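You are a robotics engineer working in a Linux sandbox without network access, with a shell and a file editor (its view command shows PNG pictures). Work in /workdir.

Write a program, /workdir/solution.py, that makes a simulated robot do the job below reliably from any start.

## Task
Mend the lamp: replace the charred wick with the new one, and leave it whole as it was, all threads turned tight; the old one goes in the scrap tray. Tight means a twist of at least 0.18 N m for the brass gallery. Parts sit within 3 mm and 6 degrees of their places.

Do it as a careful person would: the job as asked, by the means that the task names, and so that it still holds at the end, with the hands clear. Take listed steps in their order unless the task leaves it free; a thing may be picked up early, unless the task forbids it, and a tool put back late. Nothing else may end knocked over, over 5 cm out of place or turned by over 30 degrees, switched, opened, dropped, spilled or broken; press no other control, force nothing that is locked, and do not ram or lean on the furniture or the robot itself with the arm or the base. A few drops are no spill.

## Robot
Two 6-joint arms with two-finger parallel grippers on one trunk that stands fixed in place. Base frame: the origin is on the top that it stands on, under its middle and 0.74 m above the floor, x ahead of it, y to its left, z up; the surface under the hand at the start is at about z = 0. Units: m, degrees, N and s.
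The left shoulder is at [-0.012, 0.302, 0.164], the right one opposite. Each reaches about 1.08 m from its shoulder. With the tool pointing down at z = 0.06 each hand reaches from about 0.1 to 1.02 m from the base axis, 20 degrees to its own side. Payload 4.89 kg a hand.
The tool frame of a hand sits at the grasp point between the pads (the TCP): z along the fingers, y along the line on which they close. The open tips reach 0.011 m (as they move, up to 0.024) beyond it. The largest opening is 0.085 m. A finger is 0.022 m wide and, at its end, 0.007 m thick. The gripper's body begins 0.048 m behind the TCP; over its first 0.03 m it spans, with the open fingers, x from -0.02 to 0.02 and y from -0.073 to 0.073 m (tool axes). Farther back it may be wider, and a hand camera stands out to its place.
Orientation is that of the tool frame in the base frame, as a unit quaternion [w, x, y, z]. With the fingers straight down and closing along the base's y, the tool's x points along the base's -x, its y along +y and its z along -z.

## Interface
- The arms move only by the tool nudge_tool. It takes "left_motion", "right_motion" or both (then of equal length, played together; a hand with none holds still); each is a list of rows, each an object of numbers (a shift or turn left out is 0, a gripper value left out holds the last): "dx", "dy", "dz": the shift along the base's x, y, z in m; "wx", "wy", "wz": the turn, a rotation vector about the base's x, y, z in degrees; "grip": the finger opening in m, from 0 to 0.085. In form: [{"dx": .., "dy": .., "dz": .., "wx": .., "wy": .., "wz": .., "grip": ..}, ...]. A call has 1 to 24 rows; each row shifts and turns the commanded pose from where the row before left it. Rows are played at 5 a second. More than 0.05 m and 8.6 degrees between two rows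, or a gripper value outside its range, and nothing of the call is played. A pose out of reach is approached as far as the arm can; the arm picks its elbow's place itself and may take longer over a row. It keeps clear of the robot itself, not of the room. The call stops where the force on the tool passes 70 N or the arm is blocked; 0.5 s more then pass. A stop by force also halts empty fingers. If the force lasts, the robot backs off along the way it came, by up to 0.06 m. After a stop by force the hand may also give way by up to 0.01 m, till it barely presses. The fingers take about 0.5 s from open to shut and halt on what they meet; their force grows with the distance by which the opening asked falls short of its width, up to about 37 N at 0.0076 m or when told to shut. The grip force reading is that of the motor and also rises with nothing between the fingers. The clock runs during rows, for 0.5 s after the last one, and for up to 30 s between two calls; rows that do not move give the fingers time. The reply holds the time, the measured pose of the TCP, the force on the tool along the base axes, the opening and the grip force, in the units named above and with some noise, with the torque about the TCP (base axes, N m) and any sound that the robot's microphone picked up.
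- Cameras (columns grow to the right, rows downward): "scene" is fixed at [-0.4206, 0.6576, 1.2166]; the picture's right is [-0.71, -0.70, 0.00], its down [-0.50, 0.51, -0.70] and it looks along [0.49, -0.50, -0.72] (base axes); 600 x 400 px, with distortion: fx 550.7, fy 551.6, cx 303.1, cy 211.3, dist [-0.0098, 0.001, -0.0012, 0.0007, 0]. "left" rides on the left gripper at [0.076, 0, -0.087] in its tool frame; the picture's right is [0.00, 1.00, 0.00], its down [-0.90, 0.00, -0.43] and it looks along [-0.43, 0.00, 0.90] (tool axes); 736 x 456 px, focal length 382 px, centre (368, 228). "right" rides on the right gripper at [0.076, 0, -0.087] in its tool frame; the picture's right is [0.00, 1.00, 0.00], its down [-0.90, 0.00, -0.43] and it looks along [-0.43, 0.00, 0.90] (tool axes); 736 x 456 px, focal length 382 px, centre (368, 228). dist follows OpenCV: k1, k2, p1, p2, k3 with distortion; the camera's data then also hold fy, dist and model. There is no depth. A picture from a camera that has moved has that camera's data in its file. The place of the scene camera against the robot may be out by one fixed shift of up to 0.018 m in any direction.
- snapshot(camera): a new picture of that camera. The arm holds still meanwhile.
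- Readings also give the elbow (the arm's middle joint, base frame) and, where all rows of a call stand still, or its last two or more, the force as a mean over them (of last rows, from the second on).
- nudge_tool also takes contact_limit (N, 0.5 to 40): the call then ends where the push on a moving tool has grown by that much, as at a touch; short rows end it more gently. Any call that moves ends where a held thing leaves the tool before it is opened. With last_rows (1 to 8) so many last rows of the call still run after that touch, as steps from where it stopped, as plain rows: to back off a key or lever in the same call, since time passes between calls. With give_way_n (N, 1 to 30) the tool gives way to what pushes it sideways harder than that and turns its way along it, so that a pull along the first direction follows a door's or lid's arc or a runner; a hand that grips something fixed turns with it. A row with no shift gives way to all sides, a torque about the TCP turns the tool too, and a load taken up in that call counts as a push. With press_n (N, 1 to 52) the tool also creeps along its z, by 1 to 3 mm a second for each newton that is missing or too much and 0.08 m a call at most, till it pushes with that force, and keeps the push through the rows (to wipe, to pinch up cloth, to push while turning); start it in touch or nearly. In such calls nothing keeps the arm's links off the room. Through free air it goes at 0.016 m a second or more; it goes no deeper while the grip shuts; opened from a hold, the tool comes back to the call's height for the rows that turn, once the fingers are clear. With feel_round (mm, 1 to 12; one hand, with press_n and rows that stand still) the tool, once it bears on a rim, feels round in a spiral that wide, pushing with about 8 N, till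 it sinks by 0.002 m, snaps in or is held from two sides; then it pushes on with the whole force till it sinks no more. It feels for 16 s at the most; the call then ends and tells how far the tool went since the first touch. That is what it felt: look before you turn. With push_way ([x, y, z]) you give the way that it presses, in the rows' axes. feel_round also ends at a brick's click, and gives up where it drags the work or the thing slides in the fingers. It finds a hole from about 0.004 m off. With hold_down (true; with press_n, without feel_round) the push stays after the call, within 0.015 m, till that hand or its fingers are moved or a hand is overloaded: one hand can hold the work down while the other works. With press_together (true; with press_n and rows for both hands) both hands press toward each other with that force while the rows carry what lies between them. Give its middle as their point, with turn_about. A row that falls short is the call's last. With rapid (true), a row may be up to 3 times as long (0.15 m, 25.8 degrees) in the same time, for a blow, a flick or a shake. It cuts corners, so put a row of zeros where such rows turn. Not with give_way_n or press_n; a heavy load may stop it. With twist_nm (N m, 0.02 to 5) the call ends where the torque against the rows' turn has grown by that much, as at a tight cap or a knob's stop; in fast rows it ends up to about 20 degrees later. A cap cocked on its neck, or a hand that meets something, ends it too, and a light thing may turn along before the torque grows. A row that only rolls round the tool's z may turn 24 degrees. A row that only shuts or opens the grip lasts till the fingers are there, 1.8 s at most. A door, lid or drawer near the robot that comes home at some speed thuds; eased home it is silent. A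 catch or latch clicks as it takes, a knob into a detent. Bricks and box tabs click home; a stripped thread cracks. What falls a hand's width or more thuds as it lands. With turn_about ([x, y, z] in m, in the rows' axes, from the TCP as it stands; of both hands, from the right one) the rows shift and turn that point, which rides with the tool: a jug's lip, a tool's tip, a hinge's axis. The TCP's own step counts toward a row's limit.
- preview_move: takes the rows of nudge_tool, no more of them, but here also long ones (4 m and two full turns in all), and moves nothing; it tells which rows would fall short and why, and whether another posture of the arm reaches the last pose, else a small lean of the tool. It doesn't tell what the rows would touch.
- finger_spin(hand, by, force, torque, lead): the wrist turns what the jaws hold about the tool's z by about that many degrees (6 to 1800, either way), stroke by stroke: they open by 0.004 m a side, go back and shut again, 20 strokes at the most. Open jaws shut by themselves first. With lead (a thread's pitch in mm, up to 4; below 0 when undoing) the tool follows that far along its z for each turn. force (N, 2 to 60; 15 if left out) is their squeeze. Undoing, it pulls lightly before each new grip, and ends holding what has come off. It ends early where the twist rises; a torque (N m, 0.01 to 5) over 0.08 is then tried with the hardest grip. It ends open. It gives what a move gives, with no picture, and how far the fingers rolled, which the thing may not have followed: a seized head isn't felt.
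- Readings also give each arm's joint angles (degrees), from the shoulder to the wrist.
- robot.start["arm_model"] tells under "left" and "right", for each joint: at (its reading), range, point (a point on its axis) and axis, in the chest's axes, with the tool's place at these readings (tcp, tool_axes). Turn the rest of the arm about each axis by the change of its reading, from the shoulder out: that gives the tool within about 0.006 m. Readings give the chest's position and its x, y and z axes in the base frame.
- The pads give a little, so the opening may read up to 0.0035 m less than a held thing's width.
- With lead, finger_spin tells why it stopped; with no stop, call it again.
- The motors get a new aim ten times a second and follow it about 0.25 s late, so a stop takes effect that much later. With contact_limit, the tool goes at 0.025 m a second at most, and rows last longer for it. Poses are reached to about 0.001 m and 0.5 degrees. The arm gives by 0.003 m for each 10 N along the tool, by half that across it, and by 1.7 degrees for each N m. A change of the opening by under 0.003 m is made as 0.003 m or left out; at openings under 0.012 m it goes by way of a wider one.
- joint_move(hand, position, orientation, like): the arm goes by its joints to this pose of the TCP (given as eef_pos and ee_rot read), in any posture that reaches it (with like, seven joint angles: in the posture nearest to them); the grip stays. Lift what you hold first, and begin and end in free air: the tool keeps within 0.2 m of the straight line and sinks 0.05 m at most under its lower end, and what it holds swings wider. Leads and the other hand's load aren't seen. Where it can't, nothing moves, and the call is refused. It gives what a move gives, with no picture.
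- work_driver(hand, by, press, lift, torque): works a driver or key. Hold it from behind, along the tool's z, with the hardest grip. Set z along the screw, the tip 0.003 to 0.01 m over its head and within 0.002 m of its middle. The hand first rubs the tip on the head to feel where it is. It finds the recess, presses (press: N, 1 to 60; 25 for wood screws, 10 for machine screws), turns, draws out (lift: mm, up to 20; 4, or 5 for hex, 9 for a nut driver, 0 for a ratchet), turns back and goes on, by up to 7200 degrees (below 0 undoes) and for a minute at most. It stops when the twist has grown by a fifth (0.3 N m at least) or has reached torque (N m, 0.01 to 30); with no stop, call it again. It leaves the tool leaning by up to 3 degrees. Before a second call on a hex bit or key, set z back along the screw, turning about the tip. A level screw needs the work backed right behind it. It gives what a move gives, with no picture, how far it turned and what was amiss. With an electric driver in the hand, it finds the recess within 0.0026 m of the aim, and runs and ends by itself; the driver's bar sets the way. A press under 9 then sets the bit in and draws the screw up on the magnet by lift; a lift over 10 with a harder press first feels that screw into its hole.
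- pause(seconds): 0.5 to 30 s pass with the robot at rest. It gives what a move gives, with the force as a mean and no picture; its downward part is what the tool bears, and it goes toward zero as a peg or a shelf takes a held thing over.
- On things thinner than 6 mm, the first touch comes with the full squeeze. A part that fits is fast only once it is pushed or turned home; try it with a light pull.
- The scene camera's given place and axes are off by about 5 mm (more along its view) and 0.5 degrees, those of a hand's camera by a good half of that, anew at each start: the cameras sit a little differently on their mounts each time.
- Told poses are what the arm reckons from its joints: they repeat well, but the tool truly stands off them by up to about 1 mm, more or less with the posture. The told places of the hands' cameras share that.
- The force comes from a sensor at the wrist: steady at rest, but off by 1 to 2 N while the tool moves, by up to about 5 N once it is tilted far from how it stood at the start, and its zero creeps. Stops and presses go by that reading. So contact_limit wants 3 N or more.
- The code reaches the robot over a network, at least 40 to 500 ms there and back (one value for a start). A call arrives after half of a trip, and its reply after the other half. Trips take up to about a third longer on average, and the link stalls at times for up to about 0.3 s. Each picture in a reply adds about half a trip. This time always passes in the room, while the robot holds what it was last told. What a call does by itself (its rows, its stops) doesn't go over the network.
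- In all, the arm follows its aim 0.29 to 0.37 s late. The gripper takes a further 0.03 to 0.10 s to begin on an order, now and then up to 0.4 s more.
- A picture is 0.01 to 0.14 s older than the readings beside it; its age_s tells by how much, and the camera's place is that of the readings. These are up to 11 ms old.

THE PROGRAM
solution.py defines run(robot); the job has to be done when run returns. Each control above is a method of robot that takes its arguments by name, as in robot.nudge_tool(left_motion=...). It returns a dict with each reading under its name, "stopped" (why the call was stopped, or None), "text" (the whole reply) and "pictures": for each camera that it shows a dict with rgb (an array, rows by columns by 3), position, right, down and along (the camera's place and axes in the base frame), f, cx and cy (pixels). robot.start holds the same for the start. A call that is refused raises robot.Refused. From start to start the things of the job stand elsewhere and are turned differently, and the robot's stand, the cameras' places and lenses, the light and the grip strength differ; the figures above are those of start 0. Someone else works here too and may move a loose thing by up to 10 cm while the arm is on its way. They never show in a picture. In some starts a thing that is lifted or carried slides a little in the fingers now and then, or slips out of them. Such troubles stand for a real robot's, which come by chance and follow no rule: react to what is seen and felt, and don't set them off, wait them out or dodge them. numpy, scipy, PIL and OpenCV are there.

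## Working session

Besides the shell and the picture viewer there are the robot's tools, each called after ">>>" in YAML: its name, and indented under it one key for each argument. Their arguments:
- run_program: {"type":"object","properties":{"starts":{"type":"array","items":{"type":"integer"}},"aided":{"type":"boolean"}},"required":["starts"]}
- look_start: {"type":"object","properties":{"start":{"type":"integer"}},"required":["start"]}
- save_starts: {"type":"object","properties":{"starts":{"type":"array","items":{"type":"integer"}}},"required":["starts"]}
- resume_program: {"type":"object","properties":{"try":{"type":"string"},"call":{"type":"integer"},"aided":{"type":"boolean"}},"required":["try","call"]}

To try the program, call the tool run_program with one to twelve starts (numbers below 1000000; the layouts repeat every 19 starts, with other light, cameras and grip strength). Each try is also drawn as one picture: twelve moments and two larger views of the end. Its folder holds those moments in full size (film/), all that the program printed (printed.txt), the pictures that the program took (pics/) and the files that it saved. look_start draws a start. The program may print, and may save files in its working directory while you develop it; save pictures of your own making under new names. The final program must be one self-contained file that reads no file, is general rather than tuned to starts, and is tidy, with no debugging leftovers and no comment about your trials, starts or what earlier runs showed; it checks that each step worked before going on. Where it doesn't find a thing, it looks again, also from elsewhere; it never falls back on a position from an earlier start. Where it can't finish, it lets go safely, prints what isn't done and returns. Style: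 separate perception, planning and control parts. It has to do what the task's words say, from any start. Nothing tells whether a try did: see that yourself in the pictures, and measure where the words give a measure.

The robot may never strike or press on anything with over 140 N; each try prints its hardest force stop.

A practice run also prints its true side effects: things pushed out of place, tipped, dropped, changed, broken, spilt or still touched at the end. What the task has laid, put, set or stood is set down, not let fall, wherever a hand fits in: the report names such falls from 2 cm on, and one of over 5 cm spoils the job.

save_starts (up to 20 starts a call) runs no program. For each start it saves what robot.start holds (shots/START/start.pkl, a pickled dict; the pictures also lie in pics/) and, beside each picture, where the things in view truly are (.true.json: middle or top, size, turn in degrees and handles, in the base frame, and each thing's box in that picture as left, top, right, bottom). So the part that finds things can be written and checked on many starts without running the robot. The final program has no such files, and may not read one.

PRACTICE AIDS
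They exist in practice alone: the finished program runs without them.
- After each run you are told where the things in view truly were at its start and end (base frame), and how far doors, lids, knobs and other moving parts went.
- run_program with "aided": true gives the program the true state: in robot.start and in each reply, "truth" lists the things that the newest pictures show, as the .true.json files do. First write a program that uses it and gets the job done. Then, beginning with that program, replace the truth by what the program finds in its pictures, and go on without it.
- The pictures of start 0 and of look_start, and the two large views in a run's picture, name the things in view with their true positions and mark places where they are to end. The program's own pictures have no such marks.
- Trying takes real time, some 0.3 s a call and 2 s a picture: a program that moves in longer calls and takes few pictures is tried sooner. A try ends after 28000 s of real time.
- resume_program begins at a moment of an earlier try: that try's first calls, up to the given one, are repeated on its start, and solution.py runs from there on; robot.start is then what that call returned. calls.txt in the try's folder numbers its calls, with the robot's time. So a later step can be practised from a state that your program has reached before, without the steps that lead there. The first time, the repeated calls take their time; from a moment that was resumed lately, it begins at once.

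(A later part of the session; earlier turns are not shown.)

>>> run_program:
  starts: [58]
  aided: true

```text
start 58: the program ran to its end; ended at 620 s after 358 calls; force stops 0; side effects: oil shade is still touched; picture: runs/018_start58/film.png
truly, at the start (base frame, m): new wick middle [0.269, 0.144, 0.018], turned 140.0 degrees; glass chimney middle [0.15, 0.0, 0.178], turned -90.0 degrees; green shade middle [0.15, 0.0, 0.159], turned -90.0 degrees; brass gallery middle [0.15, 0.0, 0.107], turned -90.0 degrees; scrap tray top [0.264, -0.187, 0.004], turned -120.0 degrees; leaflet middle [0.444, 0.34, 0.133], turned -96.0 degrees
truly, at the end (base frame, m): new wick middle [0.149, -0.001, 0.103], turned -83.0 degrees; glass chimney middle [0.149, -0.001, 0.178], turned -88.0 degrees; green shade middle [0.149, 0.0, 0.31], turned -90.0 degrees; brass gallery middle [0.149, -0.002, 0.107], turned -71.0 degrees; charred wick middle [0.265, -0.185, 0.022], turned 105.0 degrees; scrap tray top [0.264, -0.187, 0.004], turned -120.0 degrees; oil lamp font middle [0.149, -0.002, 0.065], turned -89.0 degrees; scrap tray middle [0.264, -0.187, 0.013], turned -120.0 degrees; leaflet middle [0.444, 0.34, 0.133], turned -96.0 degrees
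9 39.9  
   #351 t=606 n=7 d=[ 0.  0. 30.  0.] -> [430.2 -29.2 122.4] F [0.7, 0.4, -3.6] Tz 0.01 op 0.0559 39.2  
   #352 t=608 n=5 d=[ 0.76 -0.54 90.32  0.2 ] -> [430.8 -29.7 213.2] F [0.9, -0.3, -4.1] Tz 0.0 op 0.0559 40.3  
>> fit shade
   #353 t=613 n=21 d=[-282.56   28.59  144.8    89.59] -> [148.8  -1.5 358. ] F [0.2, -0.6, -3.0] Tz -0.01 op 0.0559 40.4  
  held [-0.85  0.12 92.4 ] [ 0.42 -0.32] q 0.71
  lamp [148.24  -1.11  -0.04] change inf
   #355 t=616 n=2 d=[-0.56  0.39  0.   -0.04] -> [147.8  -1.3 358.2] F [0.8, 0.0, -3.2] Tz 0.0 op 0.0559 40.2  
  held [-0.83  0.08 92.38] [ 0.42 -0.25] q 0.72
  lamp [148.24  -1.11  -0.04] change inf
   #357 t=619 n=2 d=[ 0.44  0.19 -0.2  -0.04] -> [147.9  -0.5 357.5] F [1.4, 0.1, -2.9] Tz -0.01 op 0.0559 40.3  
  held [-1.29  0.   92.17] [ 0.53 -0.33] q 0.70
  lamp [148.24  -1.11  -0.04] change inf
the lamp is not to be found; trying again
>> recover shade
Not done: no recovery.
mount [ 1.76  2.98  1.02 -0.04 -0.12 -0.1 ] cpu 27
                                                                                                                                                                                                                                                                                                                                                                                                                                                                                                                                                                                                                                                                                                                                                                                                                                                                                                                                                                                                                                                                                                                                                                                                                                                                                                                                                                                                                                                                  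                                                                                          
EVENTS 2
```

```bash
cd /workdir && ls && wc -l src/*.py && cat mk.sh && cat src/a_head.py src/b_things.py
```

```text
dev_ba.py
dev_col.py
dev_core.py
dev_dims.py
dev_eval.py
dev_map.py
devlib.py
ex1.py
ex10.py
ex11.py
ex12.py
ex13.py
ex2.py
ex3.py
ex4.py
ex5.py
ex6.py
ex7.py
ex8.py
ex9.py
exlib.py
mk.sh
pics
runs
shots
solution.py
src
start0
viz
  102 src/a_head.py
  132 src/b_things.py
  281 src/c_percep.py
  224 src/d_plan.py
  122 src/e_ctrl.py
  341 src/f_job.py
   63 src/z_debug.py
 1265 total
#!/bin/bash
cd /workdir
if [ "$1" = final ]; then cat src/[a-f]_*.py > solution.py; else cat src/[a-f]_*.py src/z_debug.py > solution.py; fi
python -c "import solution"
"""Mend the oil lamp: take it apart, change the wick and build it up again.

The file has four parts: what the things look like, perception, planning and
control, followed by the job that ties them together. Lengths are in metres,
angles in degrees, and places in the robot's base frame.
"""
import copy
from dataclasses import dataclass
from functools import lru_cache

import cv2
import numpy as np
from scipy.spatial.transform import Rotation

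UP = np.array([0.0, 0.0, 1.0])


def unit(v):
    return v / np.linalg.norm(v, axis=-1, keepdims=True)


def heading(degrees):
    """The level unit vector at this angle from the base's x axis."""
    a = np.radians(degrees)
    return np.array([np.cos(a), np.sin(a), 0.0])


def bearing(v):
    """The angle of a vector from the base's x axis, seen from above."""
    return float(np.degrees(np.arctan2(v[1], v[0])))


def wrap(degrees):
    return (degrees + 180.0) % 360.0 - 180.0


def turn(vector):
    """The rotation matrix of a rotation vector in degrees."""
    return Rotation.from_rotvec(vector, degrees=True).as_matrix()


def level(p, z=0.0):
    """The point at height z straight above or below p."""
    return np.array([p[0], p[1], z], float)


def tipped(axis):
    """The shortest rotation that takes the upright direction to this axis."""
    hinge = np.cross(UP, axis)
    sine = np.linalg.norm(hinge)
    if sine < 1e-9:
        return np.eye(3) if axis[2] > 0 else turn([180.0, 0.0, 0.0])
    return turn(hinge / sine * np.degrees(np.arctan2(sine, axis[2])))


def tilt_of(axis):
    return float(np.degrees(np.arccos(np.clip(axis[2], -1.0, 1.0))))


@dataclass
class Pose:
    """Where a round thing is: the middle of its foot and the way its axis points."""
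    foot: np.ndarray
    axis: np.ndarray

    def at(self, height):
        return self.foot + self.axis * height

    def moved(self, change):
        """Shifted by the first three values, and its axis tipped by the last two."""
        return Pose(self.foot + change[:3], unit(self.axis + tipped(self.axis)[:, :2] @ change[3:5]))


def standing(foot):
    return Pose(np.array(foot, float), UP)


@dataclass
class Tool:
    """A pose of a hand: its grasp point, and its axes as columns."""
    position: np.ndarray
    rotation: np.ndarray

    def shifted(self, shift):
        return Tool(self.position + shift, self.rotation)

    def backed(self, distance):
        return self.shifted(-distance * self.rotation[:, 2])

    def to_base(self, pose):
        return Pose(self.position + self.rotation @ pose.foot, self.rotation @ pose.axis)

    def to_tool(self, pose):
        return Pose((pose.foot - self.position) @ self.rotation, pose.axis @ self.rotation)


def facing(azimuth, lean=0.0):
    """Fingers down with the camera on the side of azimuth; the hand leans over to that side."""
    x = heading(azimuth)
    y = np.cross(-UP, x)
    return turn(-lean * y) @ np.c_[x, y, -UP]


# ---------------------------------------------------------------------------
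# The things
# ---------------------------------------------------------------------------

class Shape:
    """A solid of revolution that stands on z = 0.

    An outline runs anticlockwise round a cut through the solid, as corners
    (radius, height) in millimetres. A corner with a third value is a rim that
    shows as a line in pictures. Glass outlines hide nothing behind them.
    """
    CELL = 0.00025

    def __init__(self, *outlines, glass=()):
        self.outlines, self.glass = list(outlines), list(glass)
        loops = [np.array([c[:2] for c in o]) / 1000.0 for o in self.outlines + self.glass]
        self.corners = np.vstack(loops)
        self.sides = np.vstack([np.roll(o, -1, axis=0) - o for o in loops])
        self.sides_before = np.vstack([o - np.roll(o, 1, axis=0) for o in loops])
        self.rims = np.array([len(c) > 2 for o in self.outlines + self.glass for c in o])
        self.radius, self.height = self.corners.max(axis=0)
        solid = np.zeros((int(self.height / self.CELL) + 4, int(self.radius / self.CELL) + 4), np.uint8)
        for loop in loops[:len(self.outlines)]:
            cv2.fillPoly(solid, [np.round(loop / self.CELL).astype(np.int32)], 1)
        self.solid = cv2.erode(solid, np.ones((3, 3), np.uint8)).astype(bool)

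    def carrying(self, other, height):
        """This shape with another one standing on its axis at the given height."""
        def raised(outlines):
            return [[(c[0], c[1] + 1000.0 * height) + c[2:] for c in o] for o in outlines]
        return Shape(*self.outlines, *raised(other.outlines), glass=self.glass + raised(other.glass))

    def edges(self, eye, spacing):
        """Points and directions of the rims and contours that show from the eye."""
        points, directions = [], []
        reach, facing = np.hypot(eye[0], eye[1]), np.arctan2(eye[1], eye[0])
        for (r, z), side, before, rim in zip(self.corners, self.sides, self.sides_before, self.rims):
            if r > 0:
                a = np.linspace(0, 2 * np.pi, int(np.clip(2 * np.pi * r / spacing, 24, 144)), endpoint=False)
                front = [s[1] * (reach * np.cos(a) - r) - s[0] * (eye[2] - z) > 0 for s in (side, before)]
                a = a[(front[0] | front[1]) if rim else (front[0] ^ front[1])] + facing
                points.append(np.c_[r * np.cos(a), r * np.sin(a), np.full(len(a), z)])
                directions.append(np.c_[-np.sin(a), np.cos(a), np.zeros(len(a))])
            count = int(np.linalg.norm(side) / spacing)
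            if count and side[1] > 1e-6:
                cosine = (r + side[0] / side[1] * (eye[2] - z)) / max(reach, 1e-6)
                along = (np.arange(count)[:, None] + 0.5) / count * side + (r, z)
                for a in facing + np.arccos(cosine) * np.array([-1, 1]) if abs(cosine) < 1 else ():
                    spin = np.array([[np.cos(a), np.sin(a), 0.0], UP])
                    points.append(along @ spin)
                    directions.append(np.tile(unit(side) @ spin, (count, 1)))
        points, directions = np.vstack(points), np.vstack(directions)
        shown = ~self.hides(points, eye)
        return points[shown], directions[shown]

    def hides(self, points, eye):
        """Whether the solid lies between each point and the eye."""
        steps = np.arange(0.001, np.hypot(2 * self.radius, self.height), 0.0012, dtype=np.float32)
        rays = unit(eye - points).astype(np.float32)
        way = points.astype(np.float32)[:, None] + rays[:, None] * steps[:, None]
        rows = np.clip(way[..., 2] / self.CELL + 0.5, -1, self.solid.shape[0] - 1)
        columns = np.minimum(np.hypot(way[..., 0], way[..., 1]) / self.CELL + 0.5, self.solid.shape[1] - 1)
        return self.solid[np.floor(rows).astype(int), columns.astype(int)].any(axis=1)

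    def hull(self, pose):
        """Points that span the solid in this pose."""
        outer = cv2.convexHull(self.corners.astype(np.float32))[:, 0]
        points = np.vstack([outer[:, :1] * heading(a) + outer[:, 1:] * UP for a in range(0, 360, 30)])
        return pose.foot + points @ tipped(pose.axis).T

    def distance(self, pose, points):
        """How far each point is from the solid's surface."""
        height = (points - pose.foot) @ pose.axis
        radius = np.linalg.norm(points - pose.foot - height[:, None] * pose.axis, axis=1)
        offset = np.c_[radius, height][:, None] - self.corners
        share = np.clip((offset * self.sides).sum(axis=2) / (self.sides ** 2).sum(axis=1), 0, 1)
        return np.linalg.norm(offset - share[..., None] * self.sides, axis=2).min(axis=1)


@dataclass(frozen=True, eq=False)
class Part:
    """A part of the lamp that comes off."""
    name: str
    shape: Shape
    seat: float     # height of its foot in the lamp
    hold: float     # height of the hand's grasp point over its foot
    width: float    # its width between the fingers
    weight: float   # in newtons
    colours: tuple  # least and greatest warmth, greenness and lightness, against the table's


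RIM = "rim"
FONT = Shape(
    [(0, 0), (59.5, 0), (59.5, 4), (20, 22), (20, 30), (46, 38), (58, 52), (58, 64), (49.3, 77.7), (34, 85),
     (22, 88, RIM), (21.9, 96.8, RIM), (14.3, 96.8, RIM), (14.3, 85), (8, 85), (8, 128.5), (6.5, 130),
     (4.6, 128.3, RIM), (4.6, 100), (0, 100)],
    [(65, 111.8, RIM), (77.7, 111.8), (77.7, 122.5, RIM), (74.9, 122.7, RIM), (73, 119), (73, 115),
     (64.8, 114.8, RIM)])
SLEEVE = Shape([(8.4, 0), (12, 0, RIM), (12, 7.2, RIM), (12, 36, RIM), (8.4, 36, RIM)])

OLD_WICK = Part("charred wick", SLEEVE, 0.085, 0.045, 0.024, 0.1, ((0.25, -0.1, -4), (1.2, 0.15, -0.3)))
NEW_WICK = Part("new wick", SLEEVE, 0.085, 0.045, 0.024, 0.1, ((0.3, -0.05, -1), (0.8, 0.15, 2)))
GALLERY = Part(
    "gallery",
    Shape([(14, 0), (27, 0, RIM), (26.9, 38, RIM), (24.3, 38, RIM), (23, 35), (23, 25), (17, 25),
           (17, 37.3, RIM), (13, 42.8, RIM), (9.2, 42.8, RIM), (9.2, 18), (14, 16)]),
    0.085, 0.037, 0.054, 1.1, ((0.8, 0.05, -4), (4, 0.8, 2)))
THIMBLE = Part(
    "thimble",
    Shape([(0, 0), (4, 0), (4, 12), (12.7, 12), (13, 13.6, RIM), (9, 15), (9, 28.5), (7.7, 30.2, RIM), (0, 30.2)]),
    0.118, 0.0415, 0.018, 0.2, ((0.25, -0.05, -1.5), (0.8, 0.15, 2)))
CHIMNEY = Part(
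    "chimney",
    Shape(glass=[[(19, 0), (21, 0), (22, 14), (27, 28), (28.4, 40), (24.7, 54), (19.3, 72),
                  (19.4, 135, RIM), (16.2, 135, RIM), (16.2, 72), (25, 40)]]),
    0.110, 0.115, 0.0385, 1.2, ((0.08, -0.02, -0.6), (0.45, 0.1, 0.8)))
SHADE = Part(
    "shade",
    Shape([(68, 0), (72, 0, RIM), (71.6, 12.3), (66.8, 28), (57.3, 44.2), (44, 58), (27.5, 70),
           (28, 88, RIM), (23.8, 88, RIM), (24.3, 73, RIM), (41, 56), (54, 42), (63, 27)]),
    0.115, 0.093, 0.056, 2.8, ((-1, 0.18, -3), (0.5, 2, 2)))

PITCH, THREAD_TURN = 0.002, 1080.0  # the gallery's thread
TRAY_SIZE, TRAY_HEIGHT, TRAY_FLOOR = (0.13, 0.10), 0.025, 0.004
LEAFLET_SIZE, LEAFLET_TOP = (0.42, 0.193), (0.056, 0.265)  # the top edge lies behind the middle


@lru_cache(maxsize=None)
def lamp_with(*parts):
    """The shape of the font with these parts in their seats."""
    return lamp_with(*parts[:-1]).carrying(parts[-1].shape, parts[-1].seat) if parts else FONT
```

```bash
cd /workdir && cat src/c_percep.py
```

```text
# ---------------------------------------------------------------------------
# Perception
# ---------------------------------------------------------------------------

class View:
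    """A picture with its camera, and what is drawn from it: edges and colours."""

    def __init__(self, picture, mount=np.zeros(6), table_colour=None):
        self.rgb = picture["rgb"]
        self.told_axes = np.array([picture[k] for k in ("right", "down", "along")], float)
        self.told_eye = np.array(picture["position"], float)
        self.focal = float(picture["f"])
        self.centre = np.array([picture["cx"], picture["cy"]], float) - 0.5
        self.mount_at(mount)
        self.open = np.ones(self.rgb.shape[:2], np.uint8)
        self.open[[0, -1]] = self.open[:, [0, -1]] = 0
        light = cv2.GaussianBlur(np.log(self.rgb.astype(np.float32) + 20.0), (0, 0), 0.7)
        self.slopes = [cv2.Scharr(light, cv2.CV_32F, *order, scale=1 / 32) for order in ((1, 0), (0, 1))]
        self.grain = self._grain()
        red, green, blue = cv2.split(np.log(cv2.GaussianBlur(self.rgb.astype(np.float32), (0, 0), 1.0) + 4.0))
        colours = np.dstack([red - blue, green - (red + blue) / 2, (red + green + blue) / 3])
        self.table_colour = self._table_colour(colours) if table_colour is None else table_colour
        self.colours = colours - self.table_colour
        self.bare = (self.colours[..., 0] < 0.17) & (np.abs(self.colours[..., 1]) < 0.06)

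    def _grain(self):
        """For each pixel the doubled angle of the edge there, of length one if it is clear."""
        x, y = self.slopes
        parts = np.dstack([(x * x - y * y).sum(2), (2 * x * y).sum(2), (x * x + y * y).sum(2)])
        parts /= parts[..., 2:] + 6.0 * np.percentile(parts[::4, ::4, 2], 35) + 1e-6
        return cv2.GaussianBlur(parts[..., :2], (0, 0), 1.0)

    def _table_colour(self, colours):
        """The colour of the blue table top, which fills much of an overview."""
        pixels = colours[self.open > 0]
        pixels = pixels[pixels[:, 1] < 0.15]
        return np.median(pixels[pixels[:, 0] < np.percentile(pixels[:, 0], 8) + 0.15], axis=0)

    def behind(self, bodies):
        """This view without what the bodies hide; each is given by points that span it."""
        view = copy.copy(self)
        view.open = self.open.copy()
        for points in bodies:
            cv2.fillConvexPoly(view.open, cv2.convexHull(self.project(points).astype(np.int32)), 0)
        return view

    def mount_at(self, mount):
        """Corrects the told camera by a shift and a turn, both in its own axes."""
        self.mount = mount
        self.eye = self.told_eye + mount[:3] @ self.told_axes
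        self.axes = turn(mount[3:]) @ self.told_axes

    def project(self, points):
        local = (points - self.eye) @ self.axes.T
        return local[..., :2] / np.maximum(local[..., 2:], 1e-3) * self.focal + self.centre

    def index(self, pixels):
        """Rows and columns of the nearest pixels; those outside fall on the border."""
        rows, columns = self.open.shape
        return (np.clip(pixels[..., 1] + 0.5, 0, rows - 1).astype(int),
                np.clip(pixels[..., 0] + 0.5, 0, columns - 1).astype(int))

    def on_level(self, pixel, height):
        """Where the ray of a pixel meets a level plane."""
        ray = np.r_[(pixel - self.centre) / self.focal, 1.0] @ self.axes
        return self.eye + ray * (height - self.eye[2]) / min(ray[2], -1e-3)

    def outline(self, shape, pose, pixels_apart=2.5):
        """The shape's edges in this picture: points in its own frame, and pixel normals."""
        frame = tipped(pose.axis)
        spacing = pixels_apart * np.linalg.norm(self.eye - pose.at(shape.height / 2)) / self.focal
        points, directions = shape.edges((self.eye - pose.foot) @ frame, spacing)
        world = pose.foot + points @ frame.T
        along = unit(self.project(world + 1e-4 * directions @ frame.T) - self.project(world) + 1e-9)
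        return points, np.c_[-along[:, 1], along[:, 0]]

    def nearest_edges(self, pixels, normals, reach):
        """Per pixel the best edge along its normal: how far off it is, and how clear."""
        steps = np.arange(-reach - 0.25, reach + 0.3, 0.25)
        line = (pixels[:, None] + normals[:, None] * steps[:, None]).astype(np.float32)
        x, y = (cv2.remap(s, line[..., 0], line[..., 1], cv2.INTER_CUBIC) for s in self.slopes)
        nx, ny = normals[:, 0, None, None], normals[:, 1, None, None]
        across, along = np.linalg.norm(x * nx + y * ny, axis=2), np.linalg.norm(y * nx - x * ny, axis=2)
        peak = (across[:, 1:-1] >= across[:, :-2]) & (across[:, 1:-1] > across[:, 2:])
        merit = np.sqrt(across[:, 1:-1]) * peak * np.exp(-0.5 * (steps[1:-1] / reach) ** 2)
        each, best = np.arange(len(pixels)), merit.argmax(axis=1) + 1
        low, top, high = (across[each, best + k] for k in (-1, 0, 1))
        off = steps[best] + 0.125 * np.clip((high - low) / (2 * top - low - high + 1e-9), -1, 1)
        clear = (top ** 2 - along[each, best] ** 2) / (top ** 2 + along[each, best] ** 2 + 0.012 ** 2)
        return off, np.maximum(clear, 0) * (merit.max(axis=1) > 0) * self.open[self.index(pixels)]


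def adjust(shape, views, pose, slack, mount_slack=None, reaches=(3.0, 2.0, 1.5, 1.5)):
    """Fits the shape's pose to the edges in the pictures, and the camera's mount if asked.

    slack holds how far each of the five values of Pose.moved may be off. Returns
    the pose and the share of the shape's edges that the pictures bear out.
    """
    slack = np.r_[slack, [] if mount_slack is None else mount_slack]
    free = np.flatnonzero(slack)
    change = np.zeros(len(slack))
    mount = views[0].mount

    def pixels(values, outlines):
        moved = pose.moved(values)
        for view in views if mount_slack is not None else ():
            view.mount_at(mount + values[5:])
        frame = tipped(moved.axis)
        return [view.project(moved.foot + points @ frame.T) for view, (points, _) in zip(views, outlines)]

    for reach in reaches:
        outlines = [view.outline(shape, pose.moved(change)) for view in views]
        normals = np.vstack([n for _, n in outlines])
        here = pixels(change, outlines)
        off, clear = np.hstack([view.nearest_edges(p, n, reach) for view, p, (_, n) in zip(views, here, outlines)])
        slopes = np.column_stack([
            ((np.vstack(pixels(change + 0.01 * slack[k] * np.eye(len(slack))[k], outlines))
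              - np.vstack(here)) * normals).sum(axis=1) * 100 for k in free])
        step = np.zeros(len(free))
        for _ in range(6):
            weight = 0.3 * clear ** 2 / (1 + ((off - slopes @ step) / (0.35 * reach)) ** 2) ** 2
            step = np.linalg.solve(slopes.T @ (slopes * weight[:, None]) + np.eye(len(free)),
                                   slopes.T @ (weight * off) - change[free] / slack[free])
        change[free] += step * slack[free]
    shown = np.hstack([view.open[view.index(p)] for view, p in zip(views, pixels(change, outlines))])
    borne_out = (clear > 0.6) & (np.abs(off - slopes @ step) < 1.0)
    return pose.moved(change), borne_out.sum() / max(shown.sum(), 0.6 * len(shown), 1)


def edge_scores(view, shape, pose, shifts):
    """How well the shape's edges lie on the picture's, for each shift of the pose."""
    points, normals = view.outline(shape, pose.moved(np.r_[shifts.mean(axis=0), 0, 0]))
    keep = slice(None, None, 1 + len(points) // 160)
    world = (pose.foot + points[keep] @ tipped(pose.axis).T).astype(np.float32)
    nx, ny = normals[keep].T
    where = view.index(view.project(world + shifts[:, None].astype(np.float32)))
    found, shown = view.grain[where], view.open[where]
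    agreement = (found[..., 0] * (nx * nx - ny * ny) + found[..., 1] * (2 * nx * ny)) * shown
    return agreement.sum(axis=1) / np.maximum(shown.sum(axis=1), 0.6 * len(world) + 1)


def search(view, shape, pose, radius):
    """The level shifts of the pose, up to radius, that fit the picture best; the best first."""
    step = 2.0 * np.linalg.norm(view.eye - pose.at(shape.height)) / view.focal
    ticks = step * np.arange(-int(radius / step), int(radius / step) + 1)
    scores = np.zeros((len(ticks), len(ticks)), np.float32)
    blocks = np.array_split(np.arange(len(ticks)), 1 + len(ticks) // 40)
    for rows in blocks:
        for columns in blocks:
            x, y = np.meshgrid(ticks[rows], ticks[columns], indexing="ij")
            shifts = np.c_[x.ravel(), y.ravel(), np.zeros(x.size)]
            scores[np.ix_(rows, columns)] = edge_scores(view, shape, pose, shifts).reshape(x.shape)
    peaks = np.argwhere(scores == cv2.dilate(scores, np.ones((5, 5), np.uint8)))
    peaks = peaks[np.argsort(-scores[tuple(peaks.T)])]
    return [pose.moved(np.array([ticks[i], ticks[j], 0, 0, 0])) for i, j in peaks[:6]]


def best_fit(view, shape, guess, radius, slack=(0.003, 0.003, 0.0005, 0, 0), tries=2):
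    """Searches round the guess and refines; returns the pose and the share of edges borne out."""
    fits = [adjust(shape, [view], pose, slack) for pose in search(view, shape, guess, radius)[:tries]]
    return max(fits, key=lambda fit: fit[1])


def calibrate(views, shape, guess):
    """The hand camera's true mount, from pictures of one thing taken all round it."""
    seen = [best_fit(view, shape, guess, 0.012, (0.003, 0.003, 0.005, 0, 0))[0].foot for view in views]
    rows = np.vstack([np.c_[np.eye(3)[:, :2], -view.told_axes.T] for view in views])
    solution = np.linalg.lstsq(rows, np.hstack(seen), rcond=None)[0]
    for view in views:
        view.mount_at(view.mount + np.r_[solution[2:], 0, 0, 0])
    pose, share = adjust(shape, views, standing(level(solution)), (0.002, 0.002, 0, 0, 0),
                         (0.003, 0.003, 0.003, 0.4, 0.4, 0.4), (4.0, 3.0, 2.0, 1.5, 1.5))
    return views[0].mount, pose, share


def in_fingers(view, tool, shape, held):
    """How a thing sits between the fingers, in the tool's frame, and the share of edges borne out.

    held is how it sat before. Between flat pads it can only slide, and swing about the closing line.
    """
    x, z = np.meshgrid(np.arange(-0.01, 0.0101, 0.0005), np.arange(-0.008, 0.0161, 0.001))
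    shifts = np.c_[x.ravel(), np.zeros(x.size), z.ravel()] @ tool.rotation.T
    pivot = np.array([0.0, 0.0, 0.012])
    guesses = []
    for swing in (0, -5, 5, -10, 10, -16, 16):
        swung = turn([0.0, swing, 0.0])
        pose = tool.to_base(Pose(pivot + swung @ (held.foot - pivot), swung @ held.axis))
        scores = edge_scores(view, shape, pose, shifts)
        guesses.append((scores.max() - 0.003 * abs(swing), Pose(pose.foot + shifts[scores.argmax()], pose.axis)))
    slack = (0.002, 0.002, 0.002, 0.03, 0.03)
    kept = adjust(shape, [view], tool.to_base(held), slack)
    moved = adjust(shape, [view], max(guesses, key=lambda guess: guess[0])[1], slack)
    pose, share = moved if moved[1] > kept[1] + 0.05 else kept
    return tool.to_tool(pose), share


def colour_of(view, shape, pose):
    """The middling colour of what the shape covers in the picture."""
    points, _ = view.outline(shape, pose)
    inside = view.project(pose.foot + points @ tipped(pose.axis).T)
    where = view.index(inside + 0.15 * (inside.mean(axis=0) - inside))
    return np.median(view.colours[where], axis=0)


def sightings(view, part):
    """Rough places on the table of patches that have the part's colour and about its size."""
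    low, high = part.colours
    patches = ((view.colours > low) & (view.colours < high)).all(axis=2) & (view.open > 0)
    patches = cv2.morphologyEx(patches.astype(np.uint8), cv2.MORPH_CLOSE, np.ones((3, 3), np.uint8))
    _, _, boxes, middles = cv2.connectedComponentsWithStats(patches)
    size = np.hypot(2 * part.shape.radius, part.shape.height)
    places = []
    for box, middle in zip(boxes[1:], middles[1:]):
        place = view.on_level(middle, part.shape.height / 2)
        scale = (place - view.eye) @ view.axes[2] / view.focal
        if box[4] * scale ** 2 > 0.06 * size ** 2 and 0.35 * size < box[2:4].max() * scale < 1.7 * size:
            places.append(level(place))
    return places


def recognise(view, part, place, radius):
    """The part standing within radius of a place, or None."""
    best, least = None, 0.42 if part is CHIMNEY else 0.55
    for guess in search(view, part.shape, standing(place), radius)[:3]:
        pose, share = adjust(part.shape, [view], guess, (0.003, 0.003, 0.0005, 0, 0))
        colour = colour_of(view, part.shape, pose)
        if share > least and (colour > part.colours[0]).all() and (colour < part.colours[1]).all():
            if part is not THIMBLE or best_fit(view, SLEEVE, pose, 0.008)[1] < share:
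                best, least = pose, share
    return best


@dataclass
class Rectangle:
    """A footprint on the table; its length lies along yaw."""
    middle: np.ndarray
    yaw: float
    size: tuple

    def local(self, points):
        return (points - self.middle) @ turn(self.yaw * UP)

    def point(self, along, across):
        return self.middle + along * heading(self.yaw) + across * heading(self.yaw + 90)


class TableMap:
    """A level plane seen from above: 1 where bare table showed through it, -1 where not, 0 unseen."""
    CELL = 0.005

    def __init__(self, views, height=0.0):
        x, y = np.meshgrid(np.arange(-0.2, 0.85, self.CELL), np.arange(-0.9, 0.9, self.CELL), indexing="ij")
        self.points = np.dstack([x, y, np.zeros_like(x)])
        self.cells = np.zeros(x.shape, np.float32)
        for view in views:
            where = view.index(view.project(self.points + height * UP))
            shown = view.open[where] > 0
            self.cells[shown & (self.cells == 0)] = -1
            self.cells[shown & view.bare[where]] = 1
        self.far_edge = x[(self.cells > 0).sum(axis=1) > 40].max(initial=0.0)

    def find_rectangle(self, size, yaws, allowed, open_side=False):
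        """The covered rectangle with bare table round it, and how clear it is (2 at best).

        With open_side, the long side to the left of yaw need not border on bare table.
        """
        half = int(np.hypot(*size) / 2 / self.CELL) + 4
        ticks = self.CELL * np.arange(-half, half + 1)
        grid = np.dstack(np.meshgrid(ticks, ticks, [0.0], indexing="ij"))[:, :, :3]
        best = (None, -np.inf)
        for yaw in yaws:
            local = grid @ turn(yaw * UP)
            beyond = (np.abs(local[..., :2]) - np.divide(size, 2)).max(axis=2)
            counted = local[..., 1] < (0.0 if open_side else np.inf)
            inside, outside = (beyond < 0) & (beyond > -0.03) & counted, (beyond > 0) & (beyond < 0.02) & counted
            scores = cv2.filter2D(self.cells, -1, outside / outside.sum() - inside / inside.sum())
            cell = np.unravel_index(np.where(allowed, scores, -np.inf).argmax(), scores.shape)
            if scores[cell] > best[1]:
                best = (Rectangle(self.points[cell], yaw, size), scores[cell])
        return best
```

```bash
cd /workdir && cat src/d_plan.py src/e_ctrl.py
```

```text
# ---------------------------------------------------------------------------
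# Planning
# ---------------------------------------------------------------------------

def chain(start, end, radius, count):
    """Spheres, as rows of x, y, z and radius, along a line."""
    return np.c_[np.linspace(start, end, count), np.full(count, radius)]


def finger_tip(opening):
    """How far the finger tips reach beyond the grasp point."""
    return np.interp(opening, [0.024, 0.054, 0.07, 0.085], [0.0245, 0.0206, 0.017, 0.011])


def hand_spheres(tool, opening):
    """Spheres that cover the fingers, the gripper's body and the camera."""
    tip, gap = finger_tip(opening), opening / 2
    half = [(x, gap + 0.005, tip - back, 0.006) for x in (-0.006, 0.006) for back in (0.006, 0.016, 0.028)]
    half += [(0, gap + 0.014, tip - 0.045, 0.017), (0, 0.026 + 0.6 * gap, -0.045, 0.021),
             (0, 0.045, -0.068, 0.021), (0.08, 0.02, -0.102, 0.026)]
    body = [(0, 0, -0.068, 0.021), (0, 0, -0.112, 0.04), (0, 0, -0.15, 0.045), (0, 0, -0.195, 0.045),
            (0.045, 0, -0.125, 0.025)]
    spheres = np.vstack([half, np.array(half) * [1, -1, 1, 1], body])
    return np.c_[tool.position + spheres[:, :3] @ tool.rotation.T, spheres[:, 3]]


def finger_screens(tool, opening):
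    """For each finger the corners of a body that covers it in the hand camera's picture."""
    tip, gap = finger_tip(opening) + 0.002, opening / 2
    pad = [(x, y, z) for x in (-0.012, 0.012) for y in (gap - 0.001, gap + 0.009) for z in (tip, tip - 0.04)]
    link = [(x, y, z) for x in (-0.02, 0.02) for y, z in
            ((gap + 0.003, tip - 0.035), (gap + 0.026, tip - 0.035), (0.075, -0.055), (gap + 0.003, -0.055))]
    return [tool.position + np.array(corners) * [1, side, 1] @ tool.rotation.T
            for corners in (pad, link) for side in (-1, 1)]


def pad_screens(tool, opening):
    """Only the near halves of the pads, which is all that hides a thing between them."""
    tip, gap = finger_tip(opening) + 0.001, opening / 2
    pad = [(x, y, z) for x in (0.004, 0.012) for y in (gap - 0.0003, gap + 0.012) for z in (tip, tip - 0.038)]
    return [tool.position + np.array(pad) * [1, side, 1] @ tool.rotation.T for side in (-1, 1)]


class Linkage:
    """The geometry of one arm with its elbow up."""
    UPPER, FORE, ASIDE, KNUCKLE, WRIST = 0.425, 0.392, 0.134, 0.1, 0.242

    def __init__(self, start, side):
        self.shoulder = np.add(start["chest position"], start["arm_model"][side]["point"][0])
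        self.hand = 1.0 if side == "right" else -1.0

    def plane(self, tool):
        """The azimuth of the plane in which the arm bends."""
        wrist = level(tool.backed(self.WRIST).position - self.shoulder)
        return bearing(wrist) - self.hand * np.degrees(np.arcsin(min(1.0, self.ASIDE / np.linalg.norm(wrist))))

    def roll(self, tool):
        """The last joint's angle: nought with the camera on the shoulder's side."""
        upright = tipped(-tool.rotation[:, 2]).T @ tool.rotation
        return wrap(bearing(upright[:, 0]) - self.plane(tool) - 180.0)

    def posed(self, position, roll, back=UP):
        """The hand at this place and roll, with its back end pointing the given way."""
        plane = self.plane(Tool(position, tipped(back) @ facing(0.0)))
        return Tool(position, tipped(back) @ facing(plane + 180.0 + roll))

    def spheres(self, tool):
        """Spheres that cover the arm from the shoulder to the wrist."""
        ahead = heading(self.plane(tool))
        aside = self.hand * np.cross(UP, ahead)
        wrist = tool.backed(self.WRIST).position
        knuckle = wrist - self.KNUCKLE * unit(self.hand * np.cross(tool.rotation[:, 2], aside))
        reach = knuckle - self.ASIDE * aside - self.shoulder
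        span = np.linalg.norm(reach)
        cosine = (self.UPPER ** 2 + span ** 2 - self.FORE ** 2) / (2 * self.UPPER * span)
        rise = np.arctan2(reach[2], reach @ ahead) + np.arccos(np.clip(cosine, -1.0, 1.0))
        elbow = self.shoulder + self.UPPER * (np.cos(rise) * ahead + np.sin(rise) * UP)
        return np.vstack([chain(self.shoulder + 0.138 * aside, elbow + 0.138 * aside, 0.065, 8),
                          chain(elbow, self.shoulder + reach, 0.05, 9),
                          chain(self.shoulder + reach, knuckle, 0.05, 4), chain(knuckle, wrist, 0.055, 3)])

    def sweep(self, start, goal, step):
        """Poses from start to goal on an arc round the shoulder, one for each row."""
        def values(tool):
            offset = tool.position - self.shoulder
            return np.r_[bearing(offset), np.hypot(*offset[:2]), offset[2], self.roll(tool), -tool.rotation[:, 2]]
        first, last = values(start), values(goal)
        count = max(1, int(np.linalg.norm(goal.position - start.position) / step))
        while True:
            tools = [self.posed(self.shoulder + v[1] * heading(v[0]) + v[2] * UP, v[3], unit(v[4:]))
                     for v in np.linspace(first, last, count + 1)]
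            rows = np.array([difference(a, b) for a, b in zip(tools, tools[1:])])
            excess = max(np.linalg.norm(rows[:, :3], axis=1).max() / step,
                         np.linalg.norm(rows[:, 3:], axis=1).max() / 8.0)
            if excess <= 1.0:
                return tools[1:]
            count = int(count * excess) + 1


def difference(start, goal):
    """The shift and the turn that take one pose of the hand to another."""
    return np.r_[goal.position - start.position,
                 Rotation.from_matrix(goal.rotation @ start.rotation.T).as_rotvec(degrees=True)]


def straight(start, goal, step):
    """Poses from start to goal on a straight line, one for each row."""
    way = difference(start, goal)
    count = int(max(np.linalg.norm(way[:3]) / step, np.linalg.norm(way[3:]) / 8.0)) + 1
    return [Tool(start.position + way[:3] * k / count, turn(way[3:] * k / count) @ start.rotation)
            for k in range(1, count + 1)]


@dataclass
class Load:
    """A part in the fingers, with its pose in the tool's frame."""
    part: Part
    pose: Pose

    def setting(self, foot, azimuth):
        """The pose of the hand that stands the part upright with its foot here."""
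        rotation = facing(azimuth)
        rotation = tipped(rotation @ self.pose.axis).T @ rotation
        return Tool(foot - rotation @ self.pose.foot, rotation)


def grasp_of(part, pose, azimuth, lean=0.0):
    """The pose of the hand that takes the part, leaning about the middle of the pads' touch."""
    rotation = tipped(pose.axis) @ facing(azimuth, lean)
    touch = finger_tip(part.width) - 0.008
    return Tool(pose.at(part.hold - touch) - touch * rotation[:, 2], rotation)


class World:
    """What is known to stand where, and the room that this leaves for the working arm."""
    MAST = np.vstack([chain((0.01, 0, 0.1), (-0.15, 0, 0.72), 0.025, 16),
                      chain((-0.06, 0, 0.085), (0.055, 0, 0.085), 0.035, 5), [[0, 0, 0.02, 0.055]]])

    def __init__(self, linkage):
        self.linkage = linkage
        self.lamp = self.tray = self.leaflet = self.table = None
        self.fitted = [OLD_WICK, GALLERY, THIMBLE, CHIMNEY, SHADE]
        self.loose = {}
        self.other_arm = np.zeros((0, 4))

    @property
    def lamp_shape(self):
        return lamp_with(*self.fitted)

    def gaps(self, spheres, apart_from=()):
        """For each sphere its distance from the nearest thing."""
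        points = spheres[:, :3]
        robot = np.vstack([self.MAST, self.other_arm])
        gaps = [(np.linalg.norm(points[:, None] - robot[:, :3], axis=2) - robot[:, 3]).min(axis=1)]
        gaps += [part.shape.distance(pose, points) for part, pose in self.loose.items() if part not in apart_from]
        if self.lamp is not None and FONT not in apart_from:
            gaps.append(self.lamp_shape.distance(self.lamp, points))
        if self.table is not None:
            gaps.append(self.table.far_edge - points[:, 0])
        if self.tray is not None:
            beyond = (np.abs(self.tray.local(points)[:, :2]) - np.divide(TRAY_SIZE, 2)).max(axis=1)
            gaps.append(np.hypot(beyond, np.maximum(points[:, 2] - TRAY_HEIGHT, 0)))
        if self.leaflet is not None:
            along, across, height = self.leaflet.local(points).T
            run, rise = unit(np.array([LEAFLET_TOP[0] + LEAFLET_SIZE[1] / 2, LEAFLET_TOP[1]]))
            face = run * height - rise * (across + LEAFLET_SIZE[1] / 2)
            cut = np.max([face, across - LEAFLET_SIZE[1] / 2, height - LEAFLET_TOP[1]], axis=0)
            gaps.append(np.hypot(np.maximum(cut, 0), np.maximum(np.abs(along) - LEAFLET_SIZE[0] / 2, 0)) - 0.008)
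        return np.min(gaps, axis=0) - spheres[:, 3]

    def clearance(self, tools, opening, load=None, apart_from=()):
        """The least room round the working arm in these poses."""
        spheres = np.vstack([body for tool in tools for body in (hand_spheres(tool, opening), self.linkage.spheres(tool))])
        if (spheres[:, 2] - spheres[:, 3]).min() < 0.001:
            return -1.0
        if load is not None:
            points = np.vstack([load.part.shape.hull(tool.to_base(load.pose)) for tool in tools])
            spheres = np.vstack([spheres, np.c_[points, np.zeros(len(points))]])
        return self.gaps(spheres, apart_from).min()

    def route(self, start, goal, opening, load, step):
        """Poses that lead up from start, over everything on the table and down to goal."""
        def depth(tool):
            spheres = hand_spheres(tool, opening)
            lowest = (spheres[:, 2] - spheres[:, 3]).min()
            if load is not None:
                lowest = min(lowest, load.part.shape.hull(tool.to_base(load.pose))[:, 2].min())
            return tool.position[2] - lowest

        over = max(CHIMNEY.shape.height, self.lamp_shape.height) + 0.02 + max(depth(start), depth(goal))
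        best, most = None, -np.inf
        for height in max(over, start.position[2], goal.position[2]) + np.arange(0, 0.19, 0.03):
            first, last = (Tool(level(tool.position, height), tool.rotation) for tool in (start, goal))
            arc = self.linkage.sweep(first, last, step)
            room = self.clearance(arc[::2], opening, load)
            if room > most + 0.002:
                best, most = straight(start, first, step) + [first] + arc + [last] + straight(last, goal, step), room
            if room > 0.015:
                break
        return best, most

    def ranked(self, options, opening, load=None, apart_from=()):
        """Those of the (cost, tool) options that can be entered along the fingers, the best first."""
        ranks = []
        for cost, tool in options:
            roll = abs(self.linkage.roll(tool))
            if roll < 150:
                room = self.clearance([tool.backed(back) for back in (0, 0.03, 0.07, 0.11, 0.15)],
                                      opening, load, apart_from)
                if room > 0.003:
                    ranks.append((cost + roll / 900 + max(0.0, 0.035 - room) / 0.012, tool))
        return sorted(ranks, key=lambda rank: rank[0])

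    def free_spots(self, part):
        """Places on bare table for setting the part down, the best first."""
        bare = cv2.distanceTransform((self.table.cells > 0).astype(np.uint8), cv2.DIST_L2, 5) * self.table.CELL
        spots = self.table.points[::3, ::3][bare[::3, ::3] > part.shape.radius + 0.03]
        from_shoulder = np.linalg.norm(level(self.linkage.shoulder) - spots, axis=1)
        spots = spots[(from_shoulder > 0.33) & (from_shoulder < 0.7) & (spots[:, 0] > 0.2)]
        room = np.min([self.gaps(np.c_[spots + height * UP, np.full(len(spots), radius)])
                       for height, radius in ((0.02, part.shape.radius), (0.11, 0.06), (0.2, 0.06))], axis=0)
        cost = np.linalg.norm(spots - level(self.lamp.foot), axis=1) - 8 * np.minimum(room, 0.08)
        return spots[np.argsort(cost)]

# ---------------------------------------------------------------------------
# Control
# ---------------------------------------------------------------------------

class Trouble(Exception):
    """A step did not work."""


class Arm:
    """One arm with its fingers and its camera."""
    STILL = np.zeros(6)
    WIDE = 0.085

    def __init__(self, robot, side):
        self.robot, self.side, self.reply = robot, side, robot.start
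        self.linkage = Linkage(robot.start, side)
        self.mount, self.table_colour = np.zeros(6), None
        self.load = None

    def reading(self, name):
        return np.array(self.reply[f"{self.side}_{name}"], float)

    @property
    def tool(self):
        return Tool(self.reading("eef_pos"), Rotation.from_quat(np.roll(self.reading("ee_rot"), -1)).as_matrix())

    @property
    def opening(self):
        return float(self.reading("opening"))

    @property
    def carried(self):
        """The pose of the load in the base frame."""
        return self.tool.to_base(self.load.pose)

    def _motion(self, rows):
        keys = ("dx", "dy", "dz", "wx", "wy", "wz")
        return {f"{self.side}_motion": [dict(zip(keys, map(float, row))) for row in rows]}

    def _rows(self, tools):
        return [difference(a, b) for a, b in zip([self.tool] + tools, tools)]

    def play(self, rows, **options):
        """Plays rows of shifts and turns; returns whether they were stopped on the way."""
        for first in range(0, len(rows), 24):
            self.reply = self.robot.nudge_tool(**self._motion(rows[first:first + 24]), **options)
            stopped = self.reply["stopped"]
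            if self.load and ("left the tool" in (stopped or "") or self.opening < self.load.part.width - 0.006):
                name, self.load = self.load.part.name, None
                raise Trouble(f"the {name} slipped out of the fingers")
            if stopped:
                return True
        return False

    def can_follow(self, tools):
        sample = tools[::-(1 + len(tools) // 20)][::-1]
        return "fall short" not in self.robot.preview_move(**self._motion(self._rows(sample)))["text"]

    def follow(self, tools):
        """Moves through free air along these poses."""
        stopped = self.play(self._rows(tools) + [self.STILL])
        miss = difference(self.tool, tools[-1])
        if stopped or np.linalg.norm(miss[:3]) > 0.005 or np.linalg.norm(miss[3:]) > 3.0:
            raise Trouble(f"the {self.side} hand did not get where it was sent")

    def move(self, goal, step=0.025):
        self.follow(straight(self.tool, goal, step))

    def settle(self, goal, point=np.zeros(3)):
        """Takes up the joints' play, till a point in the tool's frame stands just where it does at goal."""
        for _ in range(4):
            miss = difference(self.tool, goal)
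            if np.linalg.norm(miss[3:]) < 0.4:
                miss[3:] = 0.0
                miss[:3] += (goal.rotation - self.tool.rotation) @ point
                if np.linalg.norm(miss[:2]) < 0.0002:
                    return
            self.play([miss, self.STILL])

    def slide(self, shift, step, limit=None):
        """Shifts the hand in a straight line; with a limit in newtons, returns whether it met that force."""
        count = int(np.linalg.norm(shift) / step) + 1
        rows = [np.r_[shift / count, 0, 0, 0]] * count
        return self.play(rows, **({} if limit is None else {"contact_limit": limit}))

    def twist(self, degrees, step, push, limit=None):
        """Turns the hand about the upright, bearing down; returns how far, and whether it met the limit."""
        count = int(abs(degrees) / step) + 1
        before = self.linkage.roll(self.tool)
        met = self.play([self.STILL] * 3 + [np.r_[0, 0, 0, UP * degrees / count]] * count, press_n=push,
                        **({} if limit is None else {"twist_nm": limit}))
        return abs(self.linkage.roll(self.tool) - before), met

    def open_to(self, opening):
        self.reply = self.robot.nudge_tool(**{f"{self.side}_motion": [{"grip": float(min(opening, self.WIDE))}]})

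    def grip(self, part, pose):
        """Shuts the fingers on the part that stands in this pose."""
        self.open_to(part.width - 0.01 if part.width > 0.022 else 0.0)
        if abs(self.opening - part.width) > 0.0045:
            raise Trouble(f"the fingers did not shut on the {part.name}")
        held = self.tool.to_tool(pose)
        self.load = Load(part, Pose(held.foot * [1, 0, 1], unit(held.axis * [1, 0, 1])))

    def let_go(self):
        self.load = None
        self.open_to(self.opening + 0.014)

    def look(self):
        """Takes a picture, measures the load in it, and returns the view of all the rest."""
        picture = self.robot.snapshot(camera=self.side)["pictures"][self.side]
        view = View(picture, self.mount, self.table_colour)
        self.table_colour = view.table_colour
        bodies = finger_screens(self.tool, self.opening)
        if self.load:
            shape = self.load.part.shape
            pose, share = in_fingers(view.behind(pad_screens(self.tool, self.opening)), self.tool, shape, self.load.pose)
            if share > 0.3:
                self.load.pose = pose
            bodies.append(shape.hull(self.carried))
        return view.behind(bodies)
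```

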